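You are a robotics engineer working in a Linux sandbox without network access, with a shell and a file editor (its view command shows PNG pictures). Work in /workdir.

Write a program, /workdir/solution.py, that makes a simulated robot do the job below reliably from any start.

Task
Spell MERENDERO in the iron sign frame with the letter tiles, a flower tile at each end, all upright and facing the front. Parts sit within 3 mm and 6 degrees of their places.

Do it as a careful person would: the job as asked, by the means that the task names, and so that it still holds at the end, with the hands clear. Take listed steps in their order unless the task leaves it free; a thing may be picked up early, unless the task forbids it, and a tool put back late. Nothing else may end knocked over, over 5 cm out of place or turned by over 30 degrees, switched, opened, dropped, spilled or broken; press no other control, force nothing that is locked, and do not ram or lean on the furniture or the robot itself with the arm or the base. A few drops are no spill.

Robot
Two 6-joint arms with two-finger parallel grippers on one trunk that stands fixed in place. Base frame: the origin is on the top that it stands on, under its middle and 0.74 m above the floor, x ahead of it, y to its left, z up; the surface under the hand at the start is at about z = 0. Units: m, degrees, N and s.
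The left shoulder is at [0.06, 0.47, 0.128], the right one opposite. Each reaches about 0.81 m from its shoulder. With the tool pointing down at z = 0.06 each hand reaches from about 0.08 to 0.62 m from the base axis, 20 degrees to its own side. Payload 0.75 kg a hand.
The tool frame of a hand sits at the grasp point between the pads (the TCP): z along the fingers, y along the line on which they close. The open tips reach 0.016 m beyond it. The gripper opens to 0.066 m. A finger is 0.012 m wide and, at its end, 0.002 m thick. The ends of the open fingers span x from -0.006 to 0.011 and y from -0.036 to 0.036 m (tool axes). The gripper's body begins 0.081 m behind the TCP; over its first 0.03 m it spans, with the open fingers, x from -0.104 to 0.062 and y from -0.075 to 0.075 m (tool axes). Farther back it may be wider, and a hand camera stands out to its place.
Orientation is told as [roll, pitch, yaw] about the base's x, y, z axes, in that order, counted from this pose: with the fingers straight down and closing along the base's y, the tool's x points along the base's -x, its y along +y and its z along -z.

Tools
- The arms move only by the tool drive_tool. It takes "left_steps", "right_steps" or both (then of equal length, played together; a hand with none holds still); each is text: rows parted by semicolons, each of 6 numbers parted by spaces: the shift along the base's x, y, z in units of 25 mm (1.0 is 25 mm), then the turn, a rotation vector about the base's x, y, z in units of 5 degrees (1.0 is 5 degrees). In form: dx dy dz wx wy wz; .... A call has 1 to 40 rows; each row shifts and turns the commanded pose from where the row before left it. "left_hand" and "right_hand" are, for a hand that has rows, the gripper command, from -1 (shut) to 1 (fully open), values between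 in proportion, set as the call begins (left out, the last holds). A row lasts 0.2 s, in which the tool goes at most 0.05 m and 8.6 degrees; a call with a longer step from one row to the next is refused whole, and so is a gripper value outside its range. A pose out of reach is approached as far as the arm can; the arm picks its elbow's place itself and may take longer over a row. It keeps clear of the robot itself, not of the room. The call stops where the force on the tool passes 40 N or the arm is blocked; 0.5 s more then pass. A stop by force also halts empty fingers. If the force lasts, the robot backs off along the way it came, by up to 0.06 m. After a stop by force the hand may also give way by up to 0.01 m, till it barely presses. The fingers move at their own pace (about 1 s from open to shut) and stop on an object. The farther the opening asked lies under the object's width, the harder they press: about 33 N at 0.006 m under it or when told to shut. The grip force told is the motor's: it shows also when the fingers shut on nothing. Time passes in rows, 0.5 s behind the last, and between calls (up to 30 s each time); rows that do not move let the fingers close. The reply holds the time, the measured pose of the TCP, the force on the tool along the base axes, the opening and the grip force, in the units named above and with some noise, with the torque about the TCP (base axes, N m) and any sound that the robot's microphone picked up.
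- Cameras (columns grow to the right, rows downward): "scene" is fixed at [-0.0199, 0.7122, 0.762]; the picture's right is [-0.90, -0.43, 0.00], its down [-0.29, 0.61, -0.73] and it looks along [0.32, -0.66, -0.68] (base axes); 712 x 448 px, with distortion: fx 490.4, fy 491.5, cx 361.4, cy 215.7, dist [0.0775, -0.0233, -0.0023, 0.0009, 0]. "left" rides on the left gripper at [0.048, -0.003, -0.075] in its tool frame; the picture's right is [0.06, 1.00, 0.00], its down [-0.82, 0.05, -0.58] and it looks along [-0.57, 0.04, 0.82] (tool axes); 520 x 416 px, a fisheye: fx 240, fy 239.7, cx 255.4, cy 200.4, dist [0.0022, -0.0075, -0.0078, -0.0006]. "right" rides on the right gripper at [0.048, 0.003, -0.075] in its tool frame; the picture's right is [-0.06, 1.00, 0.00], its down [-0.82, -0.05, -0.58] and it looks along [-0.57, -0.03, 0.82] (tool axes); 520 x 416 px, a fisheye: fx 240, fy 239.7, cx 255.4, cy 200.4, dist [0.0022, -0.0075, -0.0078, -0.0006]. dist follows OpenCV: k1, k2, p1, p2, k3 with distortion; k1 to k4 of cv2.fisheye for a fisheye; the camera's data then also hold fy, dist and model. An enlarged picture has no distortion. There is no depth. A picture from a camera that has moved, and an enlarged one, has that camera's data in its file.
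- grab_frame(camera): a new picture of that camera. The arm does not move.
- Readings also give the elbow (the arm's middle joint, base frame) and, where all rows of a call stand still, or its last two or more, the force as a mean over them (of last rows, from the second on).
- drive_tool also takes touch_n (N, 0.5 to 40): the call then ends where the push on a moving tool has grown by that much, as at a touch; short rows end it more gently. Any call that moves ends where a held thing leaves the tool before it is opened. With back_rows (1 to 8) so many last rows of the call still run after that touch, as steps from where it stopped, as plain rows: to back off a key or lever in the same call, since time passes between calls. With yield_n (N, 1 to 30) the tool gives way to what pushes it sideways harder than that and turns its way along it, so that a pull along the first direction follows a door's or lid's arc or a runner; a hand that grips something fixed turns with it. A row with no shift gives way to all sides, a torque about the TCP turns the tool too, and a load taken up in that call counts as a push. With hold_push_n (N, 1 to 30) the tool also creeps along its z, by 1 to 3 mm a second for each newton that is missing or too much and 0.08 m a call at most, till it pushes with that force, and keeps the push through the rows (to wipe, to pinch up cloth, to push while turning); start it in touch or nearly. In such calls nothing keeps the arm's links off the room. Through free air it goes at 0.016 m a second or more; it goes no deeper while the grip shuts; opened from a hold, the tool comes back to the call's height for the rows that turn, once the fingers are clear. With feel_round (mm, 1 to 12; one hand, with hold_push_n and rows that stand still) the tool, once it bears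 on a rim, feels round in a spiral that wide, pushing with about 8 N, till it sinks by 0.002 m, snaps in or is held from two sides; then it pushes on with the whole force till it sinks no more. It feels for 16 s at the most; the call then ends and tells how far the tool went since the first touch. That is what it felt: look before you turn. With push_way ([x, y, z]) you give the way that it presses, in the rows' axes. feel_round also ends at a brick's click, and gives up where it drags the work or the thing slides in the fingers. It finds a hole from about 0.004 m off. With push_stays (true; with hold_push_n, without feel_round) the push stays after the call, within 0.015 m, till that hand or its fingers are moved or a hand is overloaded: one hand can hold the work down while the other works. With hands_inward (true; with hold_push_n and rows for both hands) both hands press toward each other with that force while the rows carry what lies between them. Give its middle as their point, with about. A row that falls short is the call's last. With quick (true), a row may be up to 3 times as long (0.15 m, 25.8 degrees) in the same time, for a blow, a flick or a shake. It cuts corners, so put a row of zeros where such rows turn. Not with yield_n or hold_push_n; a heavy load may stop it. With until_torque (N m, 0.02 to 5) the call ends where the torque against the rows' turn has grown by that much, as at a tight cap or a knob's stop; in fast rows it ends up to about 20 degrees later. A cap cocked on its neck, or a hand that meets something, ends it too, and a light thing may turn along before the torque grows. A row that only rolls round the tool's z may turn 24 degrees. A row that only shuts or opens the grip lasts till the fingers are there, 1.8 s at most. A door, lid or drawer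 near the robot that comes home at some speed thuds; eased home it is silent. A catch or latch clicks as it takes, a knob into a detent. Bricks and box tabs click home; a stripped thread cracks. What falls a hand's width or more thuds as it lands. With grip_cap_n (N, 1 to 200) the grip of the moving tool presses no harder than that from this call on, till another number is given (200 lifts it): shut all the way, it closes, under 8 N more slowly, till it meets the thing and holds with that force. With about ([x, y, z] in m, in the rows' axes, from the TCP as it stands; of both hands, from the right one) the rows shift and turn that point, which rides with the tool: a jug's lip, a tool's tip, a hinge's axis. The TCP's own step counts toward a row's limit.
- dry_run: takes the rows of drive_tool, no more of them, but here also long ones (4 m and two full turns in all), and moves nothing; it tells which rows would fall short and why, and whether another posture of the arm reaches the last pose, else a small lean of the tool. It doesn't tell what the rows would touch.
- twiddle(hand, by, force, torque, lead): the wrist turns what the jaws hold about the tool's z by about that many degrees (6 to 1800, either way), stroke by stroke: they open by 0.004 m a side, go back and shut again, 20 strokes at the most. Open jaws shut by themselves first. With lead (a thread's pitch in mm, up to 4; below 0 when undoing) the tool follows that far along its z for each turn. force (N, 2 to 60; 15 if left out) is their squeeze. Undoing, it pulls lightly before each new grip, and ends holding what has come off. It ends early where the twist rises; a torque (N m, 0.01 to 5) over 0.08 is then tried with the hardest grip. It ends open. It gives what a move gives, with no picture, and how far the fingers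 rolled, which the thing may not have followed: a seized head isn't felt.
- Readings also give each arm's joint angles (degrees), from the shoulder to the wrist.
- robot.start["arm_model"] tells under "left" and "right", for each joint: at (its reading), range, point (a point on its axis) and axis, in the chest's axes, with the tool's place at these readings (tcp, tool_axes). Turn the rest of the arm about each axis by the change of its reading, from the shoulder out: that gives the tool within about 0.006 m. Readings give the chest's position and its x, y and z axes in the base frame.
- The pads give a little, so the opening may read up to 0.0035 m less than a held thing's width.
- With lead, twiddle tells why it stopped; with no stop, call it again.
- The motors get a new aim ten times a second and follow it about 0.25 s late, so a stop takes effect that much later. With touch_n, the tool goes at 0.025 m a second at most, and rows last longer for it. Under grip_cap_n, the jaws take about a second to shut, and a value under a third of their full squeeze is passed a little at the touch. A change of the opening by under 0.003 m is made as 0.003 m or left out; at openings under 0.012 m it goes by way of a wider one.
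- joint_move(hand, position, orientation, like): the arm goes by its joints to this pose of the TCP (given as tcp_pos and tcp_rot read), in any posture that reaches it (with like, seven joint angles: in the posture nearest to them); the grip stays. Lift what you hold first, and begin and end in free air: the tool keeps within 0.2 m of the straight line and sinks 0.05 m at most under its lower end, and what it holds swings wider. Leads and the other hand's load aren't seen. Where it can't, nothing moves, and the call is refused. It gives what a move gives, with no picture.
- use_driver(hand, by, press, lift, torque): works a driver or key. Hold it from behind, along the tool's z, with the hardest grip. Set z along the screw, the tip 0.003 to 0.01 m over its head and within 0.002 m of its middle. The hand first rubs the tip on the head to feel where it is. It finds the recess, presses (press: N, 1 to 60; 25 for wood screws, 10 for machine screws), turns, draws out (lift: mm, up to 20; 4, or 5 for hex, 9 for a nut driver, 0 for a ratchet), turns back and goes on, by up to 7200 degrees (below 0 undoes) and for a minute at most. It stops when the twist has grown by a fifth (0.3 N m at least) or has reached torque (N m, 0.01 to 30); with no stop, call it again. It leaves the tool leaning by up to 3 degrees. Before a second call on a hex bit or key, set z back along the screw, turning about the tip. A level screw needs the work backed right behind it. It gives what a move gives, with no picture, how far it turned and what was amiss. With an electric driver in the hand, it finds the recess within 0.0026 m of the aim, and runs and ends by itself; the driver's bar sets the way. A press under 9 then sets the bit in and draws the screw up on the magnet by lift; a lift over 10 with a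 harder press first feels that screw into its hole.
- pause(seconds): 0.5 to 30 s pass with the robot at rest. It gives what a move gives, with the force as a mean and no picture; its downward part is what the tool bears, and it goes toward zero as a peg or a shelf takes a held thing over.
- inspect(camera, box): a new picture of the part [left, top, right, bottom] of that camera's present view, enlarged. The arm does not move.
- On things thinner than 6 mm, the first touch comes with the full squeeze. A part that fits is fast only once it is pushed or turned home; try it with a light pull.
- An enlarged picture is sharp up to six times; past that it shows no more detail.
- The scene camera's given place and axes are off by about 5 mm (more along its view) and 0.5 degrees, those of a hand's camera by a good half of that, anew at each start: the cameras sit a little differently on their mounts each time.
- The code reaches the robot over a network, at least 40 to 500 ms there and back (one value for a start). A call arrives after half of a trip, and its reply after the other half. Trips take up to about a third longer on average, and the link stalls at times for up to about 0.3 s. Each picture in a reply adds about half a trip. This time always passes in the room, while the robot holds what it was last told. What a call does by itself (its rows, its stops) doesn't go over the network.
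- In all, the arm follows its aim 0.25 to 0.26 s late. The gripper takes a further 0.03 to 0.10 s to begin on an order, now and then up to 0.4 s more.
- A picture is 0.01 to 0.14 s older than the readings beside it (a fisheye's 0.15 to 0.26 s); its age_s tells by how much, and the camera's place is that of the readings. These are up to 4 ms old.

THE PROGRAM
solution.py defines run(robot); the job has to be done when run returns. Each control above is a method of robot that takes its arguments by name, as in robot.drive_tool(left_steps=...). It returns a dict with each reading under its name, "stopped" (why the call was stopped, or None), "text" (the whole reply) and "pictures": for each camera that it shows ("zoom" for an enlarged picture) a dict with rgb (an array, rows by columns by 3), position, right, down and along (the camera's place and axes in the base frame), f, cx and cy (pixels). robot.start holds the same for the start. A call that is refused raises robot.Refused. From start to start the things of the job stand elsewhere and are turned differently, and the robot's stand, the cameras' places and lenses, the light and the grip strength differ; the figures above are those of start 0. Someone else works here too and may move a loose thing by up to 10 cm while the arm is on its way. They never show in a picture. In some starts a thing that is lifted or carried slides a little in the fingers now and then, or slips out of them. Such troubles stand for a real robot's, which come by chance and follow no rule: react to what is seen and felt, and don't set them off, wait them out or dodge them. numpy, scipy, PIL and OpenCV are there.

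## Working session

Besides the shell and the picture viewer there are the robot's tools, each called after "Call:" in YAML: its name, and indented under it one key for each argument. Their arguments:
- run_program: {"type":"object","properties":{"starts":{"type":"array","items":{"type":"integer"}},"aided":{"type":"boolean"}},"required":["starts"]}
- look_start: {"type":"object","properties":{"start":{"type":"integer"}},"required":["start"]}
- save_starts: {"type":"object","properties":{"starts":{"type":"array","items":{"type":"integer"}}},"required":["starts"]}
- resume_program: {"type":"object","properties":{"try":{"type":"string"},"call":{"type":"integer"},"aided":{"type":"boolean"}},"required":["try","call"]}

Start 0 reads:
clock: 0.0
left_tcp_pos: [0.3657, 0.4251, 0.2907]
left_tcp_rot: [0.2, 0.8, 0.0]
left_contact_force: [0.1, -0.6, -0.4]
left_torque: [-0.04, -0.09, 0.0]
left_gripper_width: 0.066
left_grasp_force: 0.0
left_joint angles: [8.4, -8.0, 0.0, 87.1, -0.1, 101.8, 8.4]
left_elbow: [0.0769, 0.4671, 0.433]
right_tcp_pos: [0.3954, -0.4696, 0.2036]
right_tcp_rot: [-0.1, 0.8, 0.1]
right_contact_force: [0.6, 0.5, -0.1]
right_torque: [0.04, -0.04, 0.0]
right_gripper_width: 0.066
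right_grasp_force: 0.2
right_joint angles: [0.1, -3.8, 0.0, 99.1, -0.1, 85.5, 0.0]
right_elbow: [0.1, -0.47, 0.4309]
chest position: [-0.0, 0.0001, 0.128]
chest axes: [[1.0, 0.0, 0.0], [0.0, 1.0, 0.0], [0.0, 0.0, 1.0]]
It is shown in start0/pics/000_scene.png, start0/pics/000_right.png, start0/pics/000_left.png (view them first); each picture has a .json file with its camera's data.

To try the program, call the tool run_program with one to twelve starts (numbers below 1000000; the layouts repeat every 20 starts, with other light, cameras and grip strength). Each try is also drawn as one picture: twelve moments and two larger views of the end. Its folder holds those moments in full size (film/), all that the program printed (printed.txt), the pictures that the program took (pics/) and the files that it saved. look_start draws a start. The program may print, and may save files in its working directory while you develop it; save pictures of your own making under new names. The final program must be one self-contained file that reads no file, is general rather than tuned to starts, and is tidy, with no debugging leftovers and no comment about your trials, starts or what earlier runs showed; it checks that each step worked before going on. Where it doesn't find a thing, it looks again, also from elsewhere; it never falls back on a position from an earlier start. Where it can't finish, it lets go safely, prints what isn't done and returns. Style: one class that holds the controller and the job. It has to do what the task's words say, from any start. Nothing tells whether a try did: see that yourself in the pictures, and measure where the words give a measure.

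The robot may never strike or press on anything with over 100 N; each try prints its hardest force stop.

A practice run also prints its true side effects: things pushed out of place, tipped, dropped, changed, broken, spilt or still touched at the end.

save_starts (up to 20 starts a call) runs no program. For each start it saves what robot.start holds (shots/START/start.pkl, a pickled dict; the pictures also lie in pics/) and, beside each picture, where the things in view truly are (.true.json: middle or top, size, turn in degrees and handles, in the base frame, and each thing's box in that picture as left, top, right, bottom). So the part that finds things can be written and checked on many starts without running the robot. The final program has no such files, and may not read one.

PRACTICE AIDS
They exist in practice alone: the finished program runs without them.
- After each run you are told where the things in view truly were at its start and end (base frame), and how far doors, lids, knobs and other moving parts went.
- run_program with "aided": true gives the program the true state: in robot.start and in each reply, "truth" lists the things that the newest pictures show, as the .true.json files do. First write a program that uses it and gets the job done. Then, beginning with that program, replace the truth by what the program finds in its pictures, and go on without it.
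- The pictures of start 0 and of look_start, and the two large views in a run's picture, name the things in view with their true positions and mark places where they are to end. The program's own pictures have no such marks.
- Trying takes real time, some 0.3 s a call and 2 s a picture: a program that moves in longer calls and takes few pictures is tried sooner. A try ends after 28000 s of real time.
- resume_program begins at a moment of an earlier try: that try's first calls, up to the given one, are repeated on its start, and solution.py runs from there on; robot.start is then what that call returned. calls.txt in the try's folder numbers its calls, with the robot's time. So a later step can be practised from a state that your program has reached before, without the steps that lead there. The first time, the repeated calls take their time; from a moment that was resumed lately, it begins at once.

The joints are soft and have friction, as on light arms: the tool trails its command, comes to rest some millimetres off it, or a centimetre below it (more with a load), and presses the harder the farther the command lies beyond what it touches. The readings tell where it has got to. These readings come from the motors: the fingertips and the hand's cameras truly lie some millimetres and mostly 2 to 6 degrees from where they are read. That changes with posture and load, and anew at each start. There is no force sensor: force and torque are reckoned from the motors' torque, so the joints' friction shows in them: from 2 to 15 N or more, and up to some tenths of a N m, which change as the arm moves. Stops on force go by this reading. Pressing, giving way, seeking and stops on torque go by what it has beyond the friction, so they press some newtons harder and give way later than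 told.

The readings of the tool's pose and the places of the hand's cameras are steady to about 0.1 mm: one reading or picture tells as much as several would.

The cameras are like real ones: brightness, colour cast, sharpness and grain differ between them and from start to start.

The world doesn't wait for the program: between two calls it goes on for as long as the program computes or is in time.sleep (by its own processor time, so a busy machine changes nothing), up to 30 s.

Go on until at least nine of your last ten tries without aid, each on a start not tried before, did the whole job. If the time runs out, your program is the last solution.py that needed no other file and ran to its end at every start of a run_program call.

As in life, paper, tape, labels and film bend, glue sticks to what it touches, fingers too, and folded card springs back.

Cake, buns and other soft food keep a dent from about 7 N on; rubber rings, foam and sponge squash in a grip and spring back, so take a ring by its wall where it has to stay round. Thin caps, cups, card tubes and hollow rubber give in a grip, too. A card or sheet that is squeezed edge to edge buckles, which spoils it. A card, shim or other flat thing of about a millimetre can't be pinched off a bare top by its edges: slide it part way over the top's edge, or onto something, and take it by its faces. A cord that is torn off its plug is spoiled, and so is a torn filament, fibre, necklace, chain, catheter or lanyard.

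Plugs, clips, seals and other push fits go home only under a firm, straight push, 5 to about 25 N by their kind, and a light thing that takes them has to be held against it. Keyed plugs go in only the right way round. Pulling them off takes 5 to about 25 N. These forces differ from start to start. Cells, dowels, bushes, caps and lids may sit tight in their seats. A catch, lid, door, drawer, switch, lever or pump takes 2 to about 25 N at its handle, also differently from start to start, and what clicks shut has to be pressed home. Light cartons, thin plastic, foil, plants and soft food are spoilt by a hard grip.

```bash
cd /workdir && ls -laR . | head -50 && cat start0/pics/*.json; nproc; free -g; python3 -V; pip list 2>/dev/null
```

```text
.:
total 16
drwxr-xr-x  4 agent agent 4096 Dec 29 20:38 .
drwxr-xr-x 22 root  root  4096 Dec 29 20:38 ..
drwxr-xr-x  2 agent agent 4096 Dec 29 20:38 pics
drwxr-xr-x  3 agent agent 4096 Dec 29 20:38 start0

./pics:
total 8
drwxr-xr-x 2 agent agent 4096 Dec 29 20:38 .
drwxr-xr-x 4 agent agent 4096 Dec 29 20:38 ..

./start0:
total 12
drwxr-xr-x 3 agent agent 4096 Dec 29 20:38 .
drwxr-xr-x 4 agent agent 4096 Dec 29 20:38 ..
drwxr-xr-x 2 agent agent 4096 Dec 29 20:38 pics

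./start0/pics:
total 1044
drwxr-xr-x 2 agent agent   4096 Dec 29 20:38 .
drwxr-xr-x 3 agent agent   4096 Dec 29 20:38 ..
-rw-r--r-- 1 agent agent    275 Jan  1  1970 000_left.json
-rw-r--r-- 1 agent agent 329596 Jan  1  1970 000_left.png
-rw-r--r-- 1 agent agent    277 Jan  1  1970 000_right.json
-rw-r--r-- 1 agent agent 292678 Jan  1  1970 000_right.png
-rw-r--r-- 1 agent agent    277 Jan  1  1970 000_scene.json
-rw-r--r-- 1 agent agent 420657 Jan  1  1970 000_scene.png
{"position": [0.3192, 0.422, 0.3654], "right": [-0.0604, 0.9982, 0.0055], "down": [0.8239, 0.0467, 0.5649], "along": [0.5635, 0.0386, -0.8252], "f": 240.0, "cx": 255.4, "cy": 200.4, "fy": 239.7, "dist": [0.0022, -0.0075, -0.0078, -0.0006], "model": "fisheye", "age_s": 0.177}{"position": [0.349, -0.4668, 0.2798], "right": [0.0577, 0.9983, -0.0028], "down": [0.8239, -0.046, 0.5649], "along": [0.5638, -0.0349, -0.8252], "f": 240.0, "cx": 255.4, "cy": 200.4, "fy": 239.7, "dist": [0.0022, -0.0075, -0.0078, -0.0006], "model": "fisheye", "age_s": 0.204}{"position": [-0.0199, 0.7122, 0.762], "right": [-0.9028, -0.4301, 0.0], "down": [-0.2918, 0.6125, -0.7346], "along": [0.316, -0.6632, -0.6785], "f": 490.4, "cx": 361.4, "cy": 215.7, "fy": 491.5, "dist": [0.0775, -0.0233, -0.0023, 0.0009, 0], "model": "radial", "age_s": 0.098}2
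               total        used        free      shared  buff/cache   available
Mem:               3           0           3           0           0           3
Swap:              0           0           0
Python 3.13.15
```

View /workdir/start0/pics/000_scene.png

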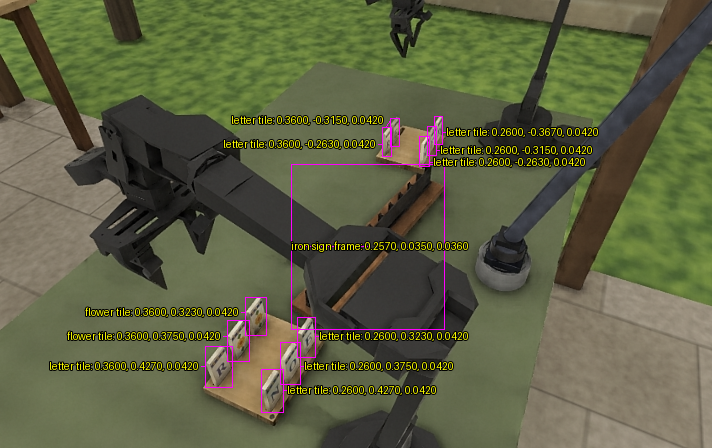

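View /workdir/start0/pics/000_right.png

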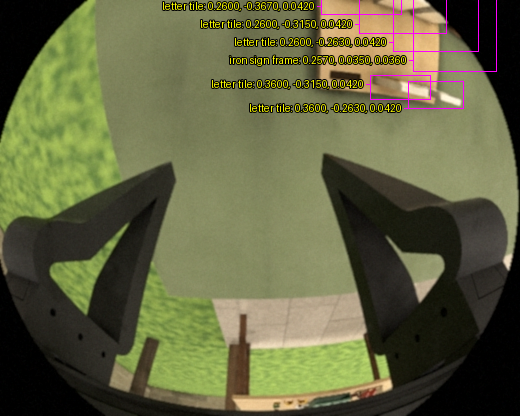

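View /workdir/start0/pics/000_left.png

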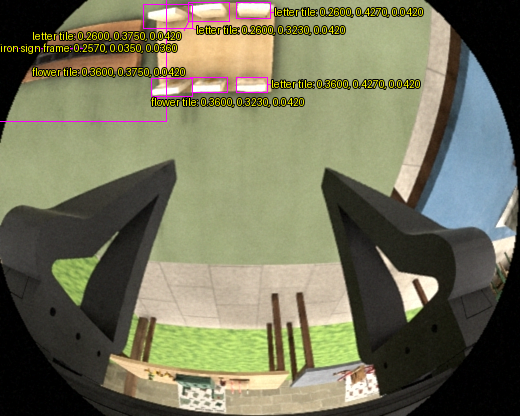

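Call:
save_starts:
  starts: [0,1,2,3,4,5,6,7,8,9,10,11,12,13,14,15,16,17,18,19]

```text
shots/0: start.pkl, pics/000_scene.true.json, pics/000_right.true.json, pics/000_left.true.json
shots/1: start.pkl, pics/000_scene.true.json, pics/000_right.true.json, pics/000_left.true.json
shots/2: start.pkl, pics/000_scene.true.json, pics/000_right.true.json, pics/000_left.true.json
shots/3: start.pkl, pics/000_scene.true.json, pics/000_right.true.json, pics/000_left.true.json
shots/4: start.pkl, pics/000_scene.true.json, pics/000_right.true.json, pics/000_left.true.json
shots/5: start.pkl, pics/000_scene.true.json, pics/000_right.true.json, pics/000_left.true.json
shots/6: start.pkl, pics/000_scene.true.json, pics/000_right.true.json, pics/000_left.true.json
shots/7: start.pkl, pics/000_scene.true.json, pics/000_right.true.json, pics/000_left.true.json
shots/8: start.pkl, pics/000_scene.true.json, pics/000_right.true.json, pics/000_left.true.json
shots/9: start.pkl, pics/000_scene.true.json, pics/000_right.true.json, pics/000_left.true.json
shots/10: start.pkl, pics/000_scene.true.json, pics/000_right.true.json, pics/000_left.true.json
shots/11: start.pkl, pics/000_scene.true.json, pics/000_right.true.json, pics/000_left.true.json
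shots/12: start.pkl, pics/000_scene.true.json, pics/000_right.true.json, pics/000_left.true.json
shots/13: start.pkl, pics/000_scene.true.json, pics/000_right.true.json, pics/000_left.true.json
shots/14: start.pkl, pics/000_scene.true.json, pics/000_right.true.json, pics/000_left.true.json
shots/15: start.pkl, pics/000_scene.true.json, pics/000_right.true.json, pics/000_left.true.json
shots/16: start.pkl, pics/000_scene.true.json, pics/000_right.true.json, pics/000_left.true.json
shots/17: start.pkl, pics/000_scene.true.json, pics/000_right.true.json, pics/000_left.true.json
shots/18: start.pkl, pics/000_scene.true.json, pics/000_right.true.json, pics/000_left.true.json
shots/19: start.pkl, pics/000_scene.true.json, pics/000_right.true.json, pics/000_left.true.json
```

Call:
look_start:
  start: 1

```text
clock: 0.0
left_tcp_pos: [0.3324, 0.1159, 0.2212]
left_tcp_rot: [0.7, 0.5, -0.2]
left_contact_force: [0.9, -1.6, -0.3]
left_torque: [-0.01, -0.01, -0.02]
left_gripper_width: 0.0659
left_grasp_force: 0.1
left_joint angles: [52.4, 18.4, 0.0, 66.5, 0.0, 96.1, 52.2]
left_elbow: [0.1519, 0.3499, 0.3941]
right_tcp_pos: [0.3211, -0.1464, 0.2214]
right_tcp_rot: [-0.7, 0.5, 0.2]
right_contact_force: [0.0, 0.2, 0.4]
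right_torque: [0.01, -0.01, -0.01]
right_gripper_width: 0.0659
right_grasp_force: 0.0
right_joint angles: [51.1, 11.7, 0.0, 76.2, 0.0, 93.1, 50.8]
right_elbow: [0.1351, -0.377, 0.41]
chest position: [0.0, -0.0002, 0.128]
chest axes: [[1.0, 0.0004, 0.0], [-0.0004, 1.0, 0.0], [0.0, 0.0, 1.0]]
pictures: runs/002_start1/pics/000_scene.png, runs/002_start1/pics/000_right.png, runs/002_start1/pics/000_left.png
```

View /workdir/runs/002_start1/pics/000_scene.png

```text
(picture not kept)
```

View /workdir/runs/002_start1/pics/000_left.png

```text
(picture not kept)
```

```bash
cd /workdir && cat > tab.py <<'E'
import pickle, json, numpy as np, cv2
ims=[]
for s in range(20):
    d=pickle.load(open(f'shots/{s}/start.pkl','rb'))
    th={}
    for c in ['scene','left','right']:
        for t in json.load(open(f'shots/{s}/pics/000_{c}.true.json'))['things']:
            th[(t['name'],tuple(t['centre']))]=t
    print('---',s,'cam',d['pictures']['scene']['position'],d['pictures']['scene']['f'],d['pictures']['scene']['rgb'].shape,'L',d['left_tcp_pos'],d['left_tcp_rot'],'R',d['right_tcp_pos'],d['right_tcp_rot'], 'sh',d['arm_model']['left']['point'][1],d['arm_model']['right']['point'][1], d['chest position'])
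    for k in sorted(th):
        t=th[k]; print('   ',t['name'],t['centre'],t['size'],t['yaw'],t['tilt'],t['foot_top_z'], {a:b for a,b in t.items() if a not in('name','centre','size','yaw','tilt','foot_top_z','box')})
    im=d['pictures']['scene']['rgb'][:,:,::-1].copy()
    cv2.putText(im,str(s),(10,30),0,1,(0,0,255),2)
    ims.append(cv2.resize(im,(712,448)))
for k in range(0,20,4):
    cv2.imwrite(f'pics/m{k}.png',np.vstack([np.hstack(ims[k:k+2]),np.hstack(ims[k+2:k+4])]))
E
python3 tab.py
```

```text
--- 0 cam [-0.0199  0.7122  0.762 ] 490.4 (448, 712, 3) L [0.3657, 0.4251, 0.2907] [0.2, 0.8, 0.0] R [0.3954, -0.4696, 0.2036] [-0.1, 0.8, 0.1] sh [0.06, 0.47, 0.0] [0.06, -0.47, 0.0] [-0.0, 0.0001, 0.128]
    flower tile [0.36, 0.323, 0.042] [0.035, 0.008, 0.075] -90.0 0 [0.004, 0.079] {}
    flower tile [0.36, 0.375, 0.042] [0.035, 0.008, 0.075] -90.0 0 [0.004, 0.079] {}
    iron sign frame [0.257, 0.035, 0.036] [0.468, 0.08, 0.072] 81.0 0 [0.0, 0.072] {}
    letter tile [0.26, -0.367, 0.042] [0.035, 0.008, 0.075] -90.0 0 [0.004, 0.079] {}
    letter tile [0.26, -0.315, 0.042] [0.035, 0.008, 0.075] -90.0 0 [0.004, 0.079] {}
    letter tile [0.26, -0.263, 0.042] [0.035, 0.008, 0.075] -90.0 0 [0.004, 0.079] {}
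    letter tile [0.26, 0.323, 0.042] [0.035, 0.008, 0.075] -90.0 0 [0.004, 0.079] {}
    letter tile [0.26, 0.375, 0.042] [0.035, 0.008, 0.075] -90.0 0 [0.004, 0.079] {}
    letter tile [0.26, 0.427, 0.042] [0.035, 0.008, 0.075] -90.0 0 [0.004, 0.079] {}
    letter tile [0.36, -0.315, 0.042] [0.035, 0.008, 0.075] -90.0 0 [0.004, 0.079] {}
    letter tile [0.36, -0.263, 0.042] [0.035, 0.008, 0.075] -90.0 0 [0.004, 0.079] {}
    letter tile [0.36, 0.427, 0.042] [0.035, 0.008, 0.075] -90.0 0 [0.004, 0.079] {}
--- 1 cam [ 0.8721 -0.3748  0.7907] 512.5 (448, 712, 3) L [0.3324, 0.1159, 0.2212] [0.7, 0.5, -0.2] R [0.3211, -0.1464, 0.2214] [-0.7, 0.5, 0.2] sh [0.06, 0.47, 0.0] [0.06, -0.47, 0.0] [0.0, -0.0002, 0.128]
    flower tile [0.24, -0.275, 0.042] [0.035, 0.008, 0.075] 90.0 0 [0.004, 0.079] {}
    flower tile [0.24, -0.223, 0.042] [0.035, 0.008, 0.075] 90.0 0 [0.004, 0.079] {}
    iron sign frame [0.418, 0.033, 0.036] [0.468, 0.08, 0.072] -158.0 0 [0.0, 0.072] {}
    letter tile [0.24, -0.327, 0.042] [0.035, 0.008, 0.075] 90.0 0 [0.004, 0.079] {}
    letter tile [0.24, 0.363, 0.042] [0.035, 0.008, 0.075] 90.0 0 [0.004, 0.079] {}
    letter tile [0.24, 0.415, 0.042] [0.035, 0.008, 0.075] 90.0 0 [0.004, 0.079] {}
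    letter tile [0.34, -0.327, 0.042] [0.035, 0.008, 0.075] 90.0 0 [0.004, 0.079] {}
    letter tile [0.34, -0.275, 0.042] [0.035, 0.008, 0.075] 90.0 0 [0.004, 0.079] {}
    letter tile [0.34, -0.223, 0.042] [0.035, 0.008, 0.075] 90.0 0 [0.004, 0.079] {}
    letter tile [0.34, 0.363, 0.042] [0.035, 0.008, 0.075] 90.0 0 [0.004, 0.079] {}
    letter tile [0.34, 0.415, 0.042] [0.035, 0.008, 0.075] 90.0 0 [0.004, 0.079] {}
    letter tile [0.34, 0.467, 0.042] [0.035, 0.008, 0.075] 90.0 0 [0.004, 0.079] {}
--- 2 cam [ 0.0525 -0.5422  0.9077] 414.5 (448, 712, 3) L [0.2843, 0.3071, 0.3382] [0.5, 0.6, -0.1] R [0.2886, -0.0123, 0.2192] [-0.9, 0.6, 0.2] sh [0.06, 0.47, 0.0] [0.06, -0.47, 0.0] [0.0001, -0.0, 0.128]
    flower tile [0.31, 0.323, 0.042] [0.035, 0.008, 0.075] -90.0 0 [0.004, 0.079] {}
    flower tile [0.31, 0.375, 0.042] [0.035, 0.008, 0.075] -90.0 0 [0.004, 0.079] {}
    iron sign frame [0.188, 0.015, 0.036] [0.468, 0.08, 0.072] -103.0 0 [0.0, 0.072] {}
    letter tile [0.21, -0.367, 0.042] [0.035, 0.008, 0.075] -90.0 0 [0.004, 0.079] {}
    letter tile [0.21, -0.315, 0.042] [0.035, 0.008, 0.075] -90.0 0 [0.004, 0.079] {}
    letter tile [0.21, -0.263, 0.042] [0.035, 0.008, 0.075] -90.0 0 [0.004, 0.079] {}
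    letter tile [0.21, 0.323, 0.042] [0.035, 0.008, 0.075] -90.0 0 [0.004, 0.079] {}
    letter tile [0.21, 0.375, 0.042] [0.035, 0.008, 0.075] -90.0 0 [0.004, 0.079] {}
    letter tile [0.21, 0.427, 0.042] [0.035, 0.008, 0.075] -90.0 0 [0.004, 0.079] {}
    letter tile [0.31, -0.315, 0.042] [0.035, 0.008, 0.075] -90.0 0 [0.004, 0.079] {}
    letter tile [0.31, -0.263, 0.042] [0.035, 0.008, 0.075] -90.0 0 [0.004, 0.079] {}
    letter tile [0.31, 0.427, 0.042] [0.035, 0.008, 0.075] -90.0 0 [0.004, 0.079] {}
--- 3 cam [ 1.1113 -0.1439  0.6952] 505.0 (448, 712, 3) L [0.3087, 0.3739, 0.3138] [0.3, 0.5, 0.0] R [0.4077, -0.5725, 0.2101] [0.4, 1.5, -0.1] sh [0.06, 0.47, 0.0] [0.06, -0.47, 0.0] [-0.0001, -0.0001, 0.128]
    flower tile [0.36, 0.323, 0.042] [0.035, 0.008, 0.075] -90.0 0 [0.004, 0.079] {}
    flower tile [0.36, 0.375, 0.042] [0.035, 0.008, 0.075] -90.0 0 [0.004, 0.079] {}
    iron sign frame [0.282, 0.118, 0.036] [0.468, 0.08, 0.072] -4.0 0 [0.0, 0.072] {}
    letter tile [0.26, -0.367, 0.042] [0.035, 0.008, 0.075] -90.0 0 [0.004, 0.079] {}
    letter tile [0.26, -0.315, 0.042] [0.035, 0.008, 0.075] -90.0 0 [0.004, 0.079] {}
    letter tile [0.26, -0.263, 0.042] [0.035, 0.008, 0.075] -90.0 0 [0.004, 0.079] {}
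    letter tile [0.26, 0.323, 0.042] [0.035, 0.008, 0.075] -90.0 0 [0.004, 0.079] {}
    letter tile [0.26, 0.375, 0.042] [0.035, 0.008, 0.075] -90.0 0 [0.004, 0.079] {}
    letter tile [0.26, 0.427, 0.042] [0.035, 0.008, 0.075] -90.0 0 [0.004, 0.079] {}
    letter tile [0.36, -0.315, 0.042] [0.035, 0.008, 0.075] -90.0 0 [0.004, 0.079] {}
    letter tile [0.36, -0.263, 0.042] [0.035, 0.008, 0.075] -90.0 0 [0.004, 0.079] {}
    letter tile [0.36, 0.427, 0.042] [0.035, 0.008, 0.075] -90.0 0 [0.004, 0.079] {}
--- 4 cam [0.9424 0.2495 0.7677] 612.0 (448, 712, 3) L [0.3161, 0.1565, 0.2217] [0.7, 0.6, -0.3] R [0.3304, -0.1206, 0.2211] [-0.7, 0.7, 0.3] sh [0.06, 0.47, 0.0] [0.06, -0.47, 0.0] [-0.0, -0.0001, 0.1279]
    flower tile [0.36, 0.223, 0.042] [0.035, 0.008, 0.075] -90.0 0 [0.004, 0.079] {}
    flower tile [0.36, 0.275, 0.042] [0.035, 0.008, 0.075] -90.0 0 [0.004, 0.079] {}
    iron sign frame [0.302, -0.116, 0.036] [0.468, 0.08, 0.072] 36.0 0 [0.0, 0.072] {}
    letter tile [0.26, -0.467, 0.042] [0.035, 0.008, 0.075] -90.0 0 [0.004, 0.079] {}
    letter tile [0.26, -0.415, 0.042] [0.035, 0.008, 0.075] -90.0 0 [0.004, 0.079] {}
    letter tile [0.26, -0.363, 0.042] [0.035, 0.008, 0.075] -90.0 0 [0.004, 0.079] {}
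    letter tile [0.26, 0.223, 0.042] [0.035, 0.008, 0.075] -90.0 0 [0.004, 0.079] {}
    letter tile [0.26, 0.275, 0.042] [0.035, 0.008, 0.075] -90.0 0 [0.004, 0.079] {}
    letter tile [0.26, 0.327, 0.042] [0.035, 0.008, 0.075] -90.0 0 [0.004, 0.079] {}
    letter tile [0.36, -0.415, 0.042] [0.035, 0.008, 0.075] -90.0 0 [0.004, 0.079] {}
    letter tile [0.36, -0.363, 0.042] [0.035, 0.008, 0.075] -90.0 0 [0.004, 0.079] {}
    letter tile [0.36, 0.327, 0.042] [0.035, 0.008, 0.075] -90.0 0 [0.004, 0.079] {}
--- 5 cam [ 0.3202 -0.7114  0.7557] 430.9 (448, 712, 3) L [0.357, 0.2158, 0.2214] [0.6, 0.5, -0.2] R [0.2873, -0.0295, 0.2696] [-0.5, 0.3, 0.2] sh [0.06, 0.47, 0.0] [0.06, -0.47, 0.0] [-0.0, -0.0001, 0.1279]
    flower tile [0.31, 0.273, 0.042] [0.035, 0.008, 0.075] -90.0 0 [0.004, 0.079] {}
    flower tile [0.31, 0.325, 0.042] [0.035, 0.008, 0.075] -90.0 0 [0.004, 0.079] {}
    iron sign frame [0.239, -0.027, 0.036] [0.468, 0.08, 0.072] 58.0 0 [0.0, 0.072] {}
    letter tile [0.21, -0.417, 0.042] [0.035, 0.008, 0.075] -90.0 0 [0.004, 0.079] {}
    letter tile [0.21, -0.365, 0.042] [0.035, 0.008, 0.075] -90.0 0 [0.004, 0.079] {}
    letter tile [0.21, -0.313, 0.042] [0.035, 0.008, 0.075] -90.0 0 [0.004, 0.079] {}
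    letter tile [0.21, 0.273, 0.042] [0.035, 0.008, 0.075] -90.0 0 [0.004, 0.079] {}
    letter tile [0.21, 0.325, 0.042] [0.035, 0.008, 0.075] -90.0 0 [0.004, 0.079] {}
    letter tile [0.21, 0.377, 0.042] [0.035, 0.008, 0.075] -90.0 0 [0.004, 0.079] {}
    letter tile [0.31, -0.365, 0.042] [0.035, 0.008, 0.075] -90.0 0 [0.004, 0.079] {}
    letter tile [0.31, -0.313, 0.042] [0.035, 0.008, 0.075] -90.0 0 [0.004, 0.079] {}
    letter tile [0.31, 0.377, 0.042] [0.035, 0.008, 0.075] -90.0 0 [0.004, 0.079] {}
--- 6 cam [ 1.408  -0.1441  0.8245] 612.0 (448, 712, 3) L [0.3348, 0.1098, 0.2206] [0.8, 0.6, -0.4] R [0.3047, -0.1789, 0.2661] [-0.6, 0.5, 0.2] sh [0.06, 0.47, 0.0] [0.06, -0.47, 0.0] [0.0, 0.0, 0.128]
    flower tile [0.36, 0.223, 0.042] [0.035, 0.008, 0.075] -90.0 0 [0.004, 0.079] {}
    flower tile [0.36, 0.275, 0.042] [0.035, 0.008, 0.075] -90.0 0 [0.004, 0.079] {}
    iron sign frame [0.298, -0.16, 0.036] [0.468, 0.08, 0.072] -16.0 0 [0.0, 0.072] {}
    letter tile [0.26, -0.467, 0.042] [0.035, 0.008, 0.075] -90.0 0 [0.004, 0.079] {}
    letter tile [0.26, -0.415, 0.042] [0.035, 0.008, 0.075] -90.0 0 [0.004, 0.079] {}
    letter tile [0.26, -0.363, 0.042] [0.035, 0.008, 0.075] -90.0 0 [0.004, 0.079] {}
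    letter tile [0.26, 0.223, 0.042] [0.035, 0.008, 0.075] -90.0 0 [0.004, 0.079] {}
    letter tile [0.26, 0.275, 0.042] [0.035, 0.008, 0.075] -90.0 0 [0.004, 0.079] {}
    letter tile [0.26, 0.327, 0.042] [0.035, 0.008, 0.075] -90.0 0 [0.004, 0.079] {}
    letter tile [0.36, -0.415, 0.042] [0.035, 0.008, 0.075] -90.0 0 [0.004, 0.079] {}
    letter tile [0.36, -0.363, 0.042] [0.035, 0.008, 0.075] -90.0 0 [0.004, 0.079] {}
    letter tile [0.36, 0.327, 0.042] [0.035, 0.008, 0.075] -90.0 0 [0.004, 0.079] {}
--- 7 cam [ 1.0578 -0.1832  1.1044] 612.0 (448, 712, 3) L [0.3212, 0.1458, 0.2205] [0.7, 0.6, -0.3] R [0.3215, -0.1451, 0.2208] [-0.7, 0.5, 0.2] sh [0.06, 0.47, 0.0] [0.06, -0.47, 0.0] [0.0001, 0.0001, 0.1281]
    flower tile [0.36, 0.223, 0.042] [0.035, 0.008, 0.075] -90.0 0 [0.004, 0.079] {}
    flower tile [0.36, 0.275, 0.042] [0.035, 0.008, 0.075] -90.0 0 [0.004, 0.079] {}
    iron sign frame [0.285, -0.077, 0.036] [0.468, 0.08, 0.072] -80.0 0 [0.0, 0.072] {}
    letter tile [0.26, -0.467, 0.042] [0.035, 0.008, 0.075] -90.0 0 [0.004, 0.079] {}
    letter tile [0.26, -0.415, 0.042] [0.035, 0.008, 0.075] -90.0 0 [0.004, 0.079] {}
    letter tile [0.26, -0.363, 0.042] [0.035, 0.008, 0.075] -90.0 0 [0.004, 0.079] {}
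    letter tile [0.26, 0.223, 0.042] [0.035, 0.008, 0.075] -90.0 0 [0.004, 0.079] {}
    letter tile [0.26, 0.275, 0.042] [0.035, 0.008, 0.075] -90.0 0 [0.004, 0.079] {}
    letter tile [0.26, 0.327, 0.042] [0.035, 0.008, 0.075] -90.0 0 [0.004, 0.079] {}
    letter tile [0.36, -0.415, 0.042] [0.035, 0.008, 0.075] -90.0 0 [0.004, 0.079] {}
    letter tile [0.36, -0.363, 0.042] [0.035, 0.008, 0.075] -90.0 0 [0.004, 0.079] {}
    letter tile [0.36, 0.327, 0.042] [0.035, 0.008, 0.075] -90.0 0 [0.004, 0.079] {}
--- 8 cam [ 1.149  -0.0384  1.0136] 612.0 (448, 712, 3) L [0.363, 0.2046, 0.221] [0.5, 0.7, -0.2] R [0.3362, -0.1079, 0.255] [-0.7, 0.6, 0.3] sh [0.06, 0.47, 0.0] [0.06, -0.47, 0.0] [-0.0001, 0.0002, 0.1281]
    flower tile [0.36, 0.223, 0.042] [0.035, 0.008, 0.075] -90.0 0 [0.004, 0.079] {}
    flower tile [0.36, 0.275, 0.042] [0.035, 0.008, 0.075] -90.0 0 [0.004, 0.079] {}
    iron sign frame [0.289, -0.077, 0.036] [0.468, 0.08, 0.072] -83.0 0 [0.0, 0.072] {}
    letter tile [0.26, -0.467, 0.042] [0.035, 0.008, 0.075] -90.0 0 [0.004, 0.079] {}
    letter tile [0.26, -0.415, 0.042] [0.035, 0.008, 0.075] -90.0 0 [0.004, 0.079] {}
    letter tile [0.26, -0.363, 0.042] [0.035, 0.008, 0.075] -90.0 0 [0.004, 0.079] {}
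    letter tile [0.26, 0.223, 0.042] [0.035, 0.008, 0.075] -90.0 0 [0.004, 0.079] {}
    letter tile [0.26, 0.275, 0.042] [0.035, 0.008, 0.075] -90.0 0 [0.004, 0.079] {}
    letter tile [0.26, 0.327, 0.042] [0.035, 0.008, 0.075] -90.0 0 [0.004, 0.079] {}
    letter tile [0.36, -0.415, 0.042] [0.035, 0.008, 0.075] -90.0 0 [0.004, 0.079] {}
    letter tile [0.36, -0.363, 0.042] [0.035, 0.008, 0.075] -90.0 0 [0.004, 0.079] {}
    letter tile [0.36, 0.327, 0.042] [0.035, 0.008, 0.075] -90.0 0 [0.004, 0.079] {}
--- 9 cam [0.9353 0.1896 0.7386] 612.0 (448, 712, 3) L [0.3194, 0.151, 0.2714] [0.7, 0.6, -0.2] R [0.3264, -0.1327, 0.2214] [-0.6, 0.6, 0.3] sh [0.06, 0.47, 0.0] [0.06, -0.47, 0.0] [0.0002, -0.0001, 0.1282]
    flower tile [0.31, 0.223, 0.042] [0.035, 0.008, 0.075] -90.0 0 [0.004, 0.079] {}
    flower tile [0.31, 0.275, 0.042] [0.035, 0.008, 0.075] -90.0 0 [0.004, 0.079] {}
    iron sign frame [0.265, -0.035, 0.036] [0.468, 0.08, 0.072] 42.0 0 [0.0, 0.072] {}
    letter tile [0.21, -0.467, 0.042] [0.035, 0.008, 0.075] -90.0 0 [0.004, 0.079] {}
    letter tile [0.21, -0.415, 0.042] [0.035, 0.008, 0.075] -90.0 0 [0.004, 0.079] {}
    letter tile [0.21, -0.363, 0.042] [0.035, 0.008, 0.075] -90.0 0 [0.004, 0.079] {}
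    letter tile [0.21, 0.223, 0.042] [0.035, 0.008, 0.075] -90.0 0 [0.004, 0.079] {}
    letter tile [0.21, 0.275, 0.042] [0.035, 0.008, 0.075] -90.0 0 [0.004, 0.079] {}
    letter tile [0.21, 0.327, 0.042] [0.035, 0.008, 0.075] -90.0 0 [0.004, 0.079] {}
    letter tile [0.31, -0.415, 0.042] [0.035, 0.008, 0.075] -90.0 0 [0.004, 0.079] {}
    letter tile [0.31, -0.363, 0.042] [0.035, 0.008, 0.075] -90.0 0 [0.004, 0.079] {}
    letter tile [0.31, 0.327, 0.042] [0.035, 0.008, 0.075] -90.0 0 [0.004, 0.079] {}
--- 10 cam [0.9947 0.0787 0.6796] 612.0 (448, 712, 3) L [0.3306, 0.1214, 0.2202] [0.8, 0.6, -0.3] R [0.4169, -0.3086, 0.2207] [-0.4, 0.8, 0.1] sh [0.06, 0.47, 0.0] [0.06, -0.47, 0.0] [-0.0002, 0.0, 0.1279]
    flower tile [0.36, 0.173, 0.042] [0.035, 0.008, 0.075] -90.0 0 [0.004, 0.079] {}
    flower tile [0.36, 0.225, 0.042] [0.035, 0.008, 0.075] -90.0 0 [0.004, 0.079] {}
    iron sign frame [0.324, -0.124, 0.036] [0.468, 0.08, 0.072] -82.0 0 [0.0, 0.072] {}
    letter tile [0.26, -0.517, 0.042] [0.035, 0.008, 0.075] -90.0 0 [0.004, 0.079] {}
    letter tile [0.26, -0.465, 0.042] [0.035, 0.008, 0.075] -90.0 0 [0.004, 0.079] {}
    letter tile [0.26, -0.413, 0.042] [0.035, 0.008, 0.075] -90.0 0 [0.004, 0.079] {}
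    letter tile [0.26, 0.173, 0.042] [0.035, 0.008, 0.075] -90.0 0 [0.004, 0.079] {}
    letter tile [0.26, 0.225, 0.042] [0.035, 0.008, 0.075] -90.0 0 [0.004, 0.079] {}
    letter tile [0.26, 0.277, 0.042] [0.035, 0.008, 0.075] -90.0 0 [0.004, 0.079] {}
    letter tile [0.36, -0.465, 0.042] [0.035, 0.008, 0.075] -90.0 0 [0.004, 0.079] {}
    letter tile [0.36, -0.413, 0.042] [0.035, 0.008, 0.075] -90.0 0 [0.004, 0.079] {}
    letter tile [0.36, 0.277, 0.042] [0.035, 0.008, 0.075] -90.0 0 [0.004, 0.079] {}
--- 11 cam [1.3431 0.0843 0.9395] 612.0 (448, 712, 3) L [0.3284, 0.1272, 0.2216] [0.6, 0.4, -0.4] R [0.2952, -0.1929, 0.275] [-0.5, 0.6, 0.3] sh [0.06, 0.47, 0.0] [0.06, -0.47, 0.0] [-0.0, 0.0, 0.1279]
    flower tile [0.36, 0.173, 0.042] [0.035, 0.008, 0.075] -90.0 0 [0.004, 0.079] {}
    flower tile [0.36, 0.225, 0.042] [0.035, 0.008, 0.075] -90.0 0 [0.004, 0.079] {}
    iron sign frame [0.326, -0.117, 0.036] [0.468, 0.08, 0.072] 144.0 0 [0.0, 0.072] {}
    letter tile [0.26, -0.517, 0.042] [0.035, 0.008, 0.075] -90.0 0 [0.004, 0.079] {}
    letter tile [0.26, -0.465, 0.042] [0.035, 0.008, 0.075] -90.0 0 [0.004, 0.079] {}
    letter tile [0.26, -0.413, 0.042] [0.035, 0.008, 0.075] -90.0 0 [0.004, 0.079] {}
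    letter tile [0.26, 0.173, 0.042] [0.035, 0.008, 0.075] -90.0 0 [0.004, 0.079] {}
    letter tile [0.26, 0.225, 0.042] [0.035, 0.008, 0.075] -90.0 0 [0.004, 0.079] {}
    letter tile [0.26, 0.277, 0.042] [0.035, 0.008, 0.075] -90.0 0 [0.004, 0.079] {}
    letter tile [0.36, -0.465, 0.042] [0.035, 0.008, 0.075] -90.0 0 [0.004, 0.079] {}
    letter tile [0.36, -0.413, 0.042] [0.035, 0.008, 0.075] -90.0 0 [0.004, 0.079] {}
    letter tile [0.36, 0.277, 0.042] [0.035, 0.008, 0.075] -90.0 0 [0.004, 0.079] {}
--- 12 cam [ 0.9203 -0.1688  0.7315] 612.0 (448, 712, 3) L [0.3397, 0.0931, 0.2198] [0.7, 0.5, -0.4] R [0.3575, -0.2157, 0.2213] [-0.6, 0.6, 0.2] sh [0.06, 0.47, 0.0] [0.06, -0.47, 0.0] [-0.0, -0.0001, 0.1281]
    flower tile [0.31, 0.173, 0.042] [0.035, 0.008, 0.075] -90.0 0 [0.004, 0.079] {}
    flower tile [0.31, 0.225, 0.042] [0.035, 0.008, 0.075] -90.0 0 [0.004, 0.079] {}
    iron sign frame [0.204, -0.111, 0.036] [0.468, 0.08, 0.072] -86.0 0 [0.0, 0.072] {}
    letter tile [0.21, -0.517, 0.042] [0.035, 0.008, 0.075] -90.0 0 [0.004, 0.079] {}
    letter tile [0.21, -0.465, 0.042] [0.035, 0.008, 0.075] -90.0 0 [0.004, 0.079] {}
    letter tile [0.21, -0.413, 0.042] [0.035, 0.008, 0.075] -90.0 0 [0.004, 0.079] {}
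    letter tile [0.21, 0.173, 0.042] [0.035, 0.008, 0.075] -90.0 0 [0.004, 0.079] {}
    letter tile [0.21, 0.225, 0.042] [0.035, 0.008, 0.075] -90.0 0 [0.004, 0.079] {}
    letter tile [0.21, 0.277, 0.042] [0.035, 0.008, 0.075] -90.0 0 [0.004, 0.079] {}
    letter tile [0.31, -0.465, 0.042] [0.035, 0.008, 0.075] -90.0 0 [0.004, 0.079] {}
    letter tile [0.31, -0.413, 0.042] [0.035, 0.008, 0.075] -90.0 0 [0.004, 0.079] {}
    letter tile [0.31, 0.277, 0.042] [0.035, 0.008, 0.075] -90.0 0 [0.004, 0.079] {}
--- 13 cam [ 0.9386 -0.4282  0.6335] 612.0 (448, 712, 3) L [0.3215, 0.1445, 0.2218] [0.7, 0.6, -0.3] R [0.331, -0.122, 0.2552] [-0.7, 0.5, 0.2] sh [0.06, 0.47, 0.0] [0.06, -0.47, 0.0] [-0.0, -0.0, 0.1282]
    flower tile [0.36, 0.223, 0.042] [0.035, 0.008, 0.075] -90.0 0 [0.004, 0.079] {}
    flower tile [0.36, 0.275, 0.042] [0.035, 0.008, 0.075] -90.0 0 [0.004, 0.079] {}
    iron sign frame [0.329, -0.068, 0.036] [0.468, 0.08, 0.072] -103.0 0 [0.0, 0.072] {}
    letter tile [0.26, -0.467, 0.042] [0.035, 0.008, 0.075] -90.0 0 [0.004, 0.079] {}
    letter tile [0.26, -0.415, 0.042] [0.035, 0.008, 0.075] -90.0 0 [0.004, 0.079] {}
    letter tile [0.26, -0.363, 0.042] [0.035, 0.008, 0.075] -90.0 0 [0.004, 0.079] {}
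    letter tile [0.26, 0.223, 0.042] [0.035, 0.008, 0.075] -90.0 0 [0.004, 0.079] {}
    letter tile [0.26, 0.275, 0.042] [0.035, 0.008, 0.075] -90.0 0 [0.004, 0.079] {}
    letter tile [0.26, 0.327, 0.042] [0.035, 0.008, 0.075] -90.0 0 [0.004, 0.079] {}
    letter tile [0.36, -0.415, 0.042] [0.035, 0.008, 0.075] -90.0 0 [0.004, 0.079] {}
    letter tile [0.36, -0.363, 0.042] [0.035, 0.008, 0.075] -90.0 0 [0.004, 0.079] {}
    letter tile [0.36, 0.327, 0.042] [0.035, 0.008, 0.075] -90.0 0 [0.004, 0.079] {}
--- 14 cam [1.0059 0.1832 1.0881] 612.0 (448, 712, 3) L [0.3412, 0.0878, 0.2209] [0.8, 0.5, -0.3] R [0.2825, -0.2124, 0.2954] [-0.6, 0.5, 0.2] sh [0.06, 0.47, 0.0] [0.06, -0.47, 0.0] [-0.0001, -0.0, 0.1279]
    flower tile [0.31, 0.173, 0.042] [0.035, 0.008, 0.075] -90.0 0 [0.004, 0.079] {}
    flower tile [0.31, 0.225, 0.042] [0.035, 0.008, 0.075] -90.0 0 [0.004, 0.079] {}
    iron sign frame [0.168, -0.112, 0.036] [0.468, 0.08, 0.072] -93.0 0 [0.0, 0.072] {}
    letter tile [0.21, -0.517, 0.042] [0.035, 0.008, 0.075] -90.0 0 [0.004, 0.079] {}
    letter tile [0.21, -0.465, 0.042] [0.035, 0.008, 0.075] -90.0 0 [0.004, 0.079] {}
    letter tile [0.21, -0.413, 0.042] [0.035, 0.008, 0.075] -90.0 0 [0.004, 0.079] {}
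    letter tile [0.21, 0.173, 0.042] [0.035, 0.008, 0.075] -90.0 0 [0.004, 0.079] {}
    letter tile [0.21, 0.225, 0.042] [0.035, 0.008, 0.075] -90.0 0 [0.004, 0.079] {}
    letter tile [0.21, 0.277, 0.042] [0.035, 0.008, 0.075] -90.0 0 [0.004, 0.079] {}
    letter tile [0.31, -0.465, 0.042] [0.035, 0.008, 0.075] -90.0 0 [0.004, 0.079] {}
    letter tile [0.31, -0.413, 0.042] [0.035, 0.008, 0.075] -90.0 0 [0.004, 0.079] {}
    letter tile [0.31, 0.277, 0.042] [0.035, 0.008, 0.075] -90.0 0 [0.004, 0.079] {}
--- 15 cam [0.9473 0.2228 0.7618] 612.0 (448, 712, 3) L [0.3304, 0.1228, 0.269] [0.7, 0.5, -0.4] R [0.2778, -0.0795, 0.2575] [-0.7, 0.4, 0.2] sh [0.06, 0.47, 0.0] [0.06, -0.47, 0.0] [-0.0, 0.0001, 0.128]
    flower tile [0.36, 0.223, 0.042] [0.035, 0.008, 0.075] -90.0 0 [0.004, 0.079] {}
    flower tile [0.36, 0.275, 0.042] [0.035, 0.008, 0.075] -90.0 0 [0.004, 0.079] {}
    iron sign frame [0.283, -0.069, 0.036] [0.468, 0.08, 0.072] 30.0 0 [0.0, 0.072] {}
    letter tile [0.26, -0.467, 0.042] [0.035, 0.008, 0.075] -90.0 0 [0.004, 0.079] {}
    letter tile [0.26, -0.415, 0.042] [0.035, 0.008, 0.075] -90.0 0 [0.004, 0.079] {}
    letter tile [0.26, -0.363, 0.042] [0.035, 0.008, 0.075] -90.0 0 [0.004, 0.079] {}
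    letter tile [0.26, 0.223, 0.042] [0.035, 0.008, 0.075] -90.0 0 [0.004, 0.079] {}
    letter tile [0.26, 0.275, 0.042] [0.035, 0.008, 0.075] -90.0 0 [0.004, 0.079] {}
    letter tile [0.26, 0.327, 0.042] [0.035, 0.008, 0.075] -90.0 0 [0.004, 0.079] {}
    letter tile [0.36, -0.415, 0.042] [0.035, 0.008, 0.075] -90.0 0 [0.004, 0.079] {}
    letter tile [0.36, -0.363, 0.042] [0.035, 0.008, 0.075] -90.0 0 [0.004, 0.079] {}
    letter tile [0.36, 0.327, 0.042] [0.035, 0.008, 0.075] -90.0 0 [0.004, 0.079] {}
--- 16 cam [ 0.9874 -0.0053  0.798 ] 612.0 (448, 712, 3) L [0.2733, 0.0925, 0.2802] [0.8, 0.4, -0.3] R [0.3132, -0.1614, 0.2223] [-0.6, 0.6, 0.3] sh [0.06, 0.47, 0.0] [0.06, -0.47, 0.0] [-0.0001, 0.0, 0.1281]
    flower tile [0.36, 0.223, 0.042] [0.035, 0.008, 0.075] -90.0 0 [0.004, 0.079] {}
    flower tile [0.36, 0.275, 0.042] [0.035, 0.008, 0.075] -90.0 0 [0.004, 0.079] {}
    iron sign frame [0.324, -0.097, 0.036] [0.468, 0.08, 0.072] -135.0 0 [0.0, 0.072] {}
    letter tile [0.26, -0.467, 0.042] [0.035, 0.008, 0.075] -90.0 0 [0.004, 0.079] {}
    letter tile [0.26, -0.415, 0.042] [0.035, 0.008, 0.075] -90.0 0 [0.004, 0.079] {}
    letter tile [0.26, -0.363, 0.042] [0.035, 0.008, 0.075] -90.0 0 [0.004, 0.079] {}
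    letter tile [0.26, 0.223, 0.042] [0.035, 0.008, 0.075] -90.0 0 [0.004, 0.079] {}
    letter tile [0.26, 0.275, 0.042] [0.035, 0.008, 0.075] -90.0 0 [0.004, 0.079] {}
    letter tile [0.26, 0.327, 0.042] [0.035, 0.008, 0.075] -90.0 0 [0.004, 0.079] {}
    letter tile [0.36, -0.415, 0.042] [0.035, 0.008, 0.075] -90.0 0 [0.004, 0.079] {}
    letter tile [0.36, -0.363, 0.042] [0.035, 0.008, 0.075] -90.0 0 [0.004, 0.079] {}
    letter tile [0.36, 0.327, 0.042] [0.035, 0.008, 0.075] -90.0 0 [0.004, 0.079] {}
--- 17 cam [ 0.9875 -0.0559  0.639 ] 595.0 (448, 712, 3) L [0.3434, 0.0784, 0.2211] [0.8, 0.6, -0.3] R [0.3156, -0.1586, 0.2427] [-0.7, 0.5, 0.2] sh [0.06, 0.47, 0.0] [0.06, -0.47, 0.0] [0.0001, -0.0002, 0.1282]
    flower tile [0.36, 0.173, 0.042] [0.035, 0.008, 0.075] -90.0 0 [0.004, 0.079] {}
    flower tile [0.36, 0.225, 0.042] [0.035, 0.008, 0.075] -90.0 0 [0.004, 0.079] {}
    iron sign frame [0.239, -0.111, 0.036] [0.468, 0.08, 0.072] -67.0 0 [0.0, 0.072] {}
    letter tile [0.26, -0.517, 0.042] [0.035, 0.008, 0.075] -90.0 0 [0.004, 0.079] {}
    letter tile [0.26, -0.465, 0.042] [0.035, 0.008, 0.075] -90.0 0 [0.004, 0.079] {}
    letter tile [0.26, -0.413, 0.042] [0.035, 0.008, 0.075] -90.0 0 [0.004, 0.079] {}
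    letter tile [0.26, 0.173, 0.042] [0.035, 0.008, 0.075] -90.0 0 [0.004, 0.079] {}
    letter tile [0.26, 0.225, 0.042] [0.035, 0.008, 0.075] -90.0 0 [0.004, 0.079] {}
    letter tile [0.26, 0.277, 0.042] [0.035, 0.008, 0.075] -90.0 0 [0.004, 0.079] {}
    letter tile [0.36, -0.465, 0.042] [0.035, 0.008, 0.075] -90.0 0 [0.004, 0.079] {}
    letter tile [0.36, -0.413, 0.042] [0.035, 0.008, 0.075] -90.0 0 [0.004, 0.079] {}
    letter tile [0.36, 0.277, 0.042] [0.035, 0.008, 0.075] -90.0 0 [0.004, 0.079] {}
--- 18 cam [ 1.195  -0.0217  1.0371] 612.0 (448, 712, 3) L [0.2978, 0.3494, 0.2646] [0.3, 0.6, 0.0] R [0.3955, -0.4698, 0.2034] [0.1, 0.8, -0.2] sh [0.06, 0.47, 0.0] [0.06, -0.47, 0.0] [-0.0001, 0.0001, 0.1279]
    flower tile [0.36, 0.323, 0.042] [0.035, 0.008, 0.075] -90.0 0 [0.004, 0.079] {}
    flower tile [0.36, 0.375, 0.042] [0.035, 0.008, 0.075] -90.0 0 [0.004, 0.079] {}
    iron sign frame [0.264, 0.024, 0.036] [0.468, 0.08, 0.072] -106.0 0 [0.0, 0.072] {}
    letter tile [0.26, -0.367, 0.042] [0.035, 0.008, 0.075] -90.0 0 [0.004, 0.079] {}
    letter tile [0.26, -0.315, 0.042] [0.035, 0.008, 0.075] -90.0 0 [0.004, 0.079] {}
    letter tile [0.26, -0.263, 0.042] [0.035, 0.008, 0.075] -90.0 0 [0.004, 0.079] {}
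    letter tile [0.26, 0.323, 0.042] [0.035, 0.008, 0.075] -90.0 0 [0.004, 0.079] {}
    letter tile [0.26, 0.375, 0.042] [0.035, 0.008, 0.075] -90.0 0 [0.004, 0.079] {}
    letter tile [0.26, 0.427, 0.042] [0.035, 0.008, 0.075] -90.0 0 [0.004, 0.079] {}
    letter tile [0.36, -0.315, 0.042] [0.035, 0.008, 0.075] -90.0 0 [0.004, 0.079] {}
    letter tile [0.36, -0.263, 0.042] [0.035, 0.008, 0.075] -90.0 0 [0.004, 0.079] {}
    letter tile [0.36, 0.427, 0.042] [0.035, 0.008, 0.075] -90.0 0 [0.004, 0.079] {}
--- 19 cam [0.8517 0.2694 0.7114] 551.3 (448, 712, 3) L [0.3517, 0.0293, 0.2212] [0.3, 0.2, -0.3] R [0.3221, -0.2661, 0.2605] [-0.5, 0.6, 0.1] sh [0.06, 0.47, 0.0] [0.06, -0.47, 0.0] [0.0, 0.0001, 0.128]
    flower tile [0.36, 0.123, 0.042] [0.035, 0.008, 0.075] -90.0 0 [0.004, 0.079] {}
    flower tile [0.36, 0.175, 0.042] [0.035, 0.008, 0.075] -90.0 0 [0.004, 0.079] {}
    iron sign frame [0.233, -0.161, 0.036] [0.468, 0.08, 0.072] -87.0 0 [0.0, 0.072] {}
    letter tile [0.26, -0.567, 0.042] [0.035, 0.008, 0.075] -90.0 0 [0.004, 0.079] {}
    letter tile [0.26, -0.515, 0.042] [0.035, 0.008, 0.075] -90.0 0 [0.004, 0.079] {}
    letter tile [0.26, -0.463, 0.042] [0.035, 0.008, 0.075] -90.0 0 [0.004, 0.079] {}
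    letter tile [0.26, 0.123, 0.042] [0.035, 0.008, 0.075] -90.0 0 [0.004, 0.079] {}
    letter tile [0.26, 0.175, 0.042] [0.035, 0.008, 0.075] -90.0 0 [0.004, 0.079] {}
    letter tile [0.26, 0.227, 0.042] [0.035, 0.008, 0.075] -90.0 0 [0.004, 0.079] {}
    letter tile [0.36, -0.515, 0.042] [0.035, 0.008, 0.075] -90.0 0 [0.004, 0.079] {}
    letter tile [0.36, -0.463, 0.042] [0.035, 0.008, 0.075] -90.0 0 [0.004, 0.079] {}
    letter tile [0.36, 0.227, 0.042] [0.035, 0.008, 0.075] -90.0 0 [0.004, 0.079] {}
```

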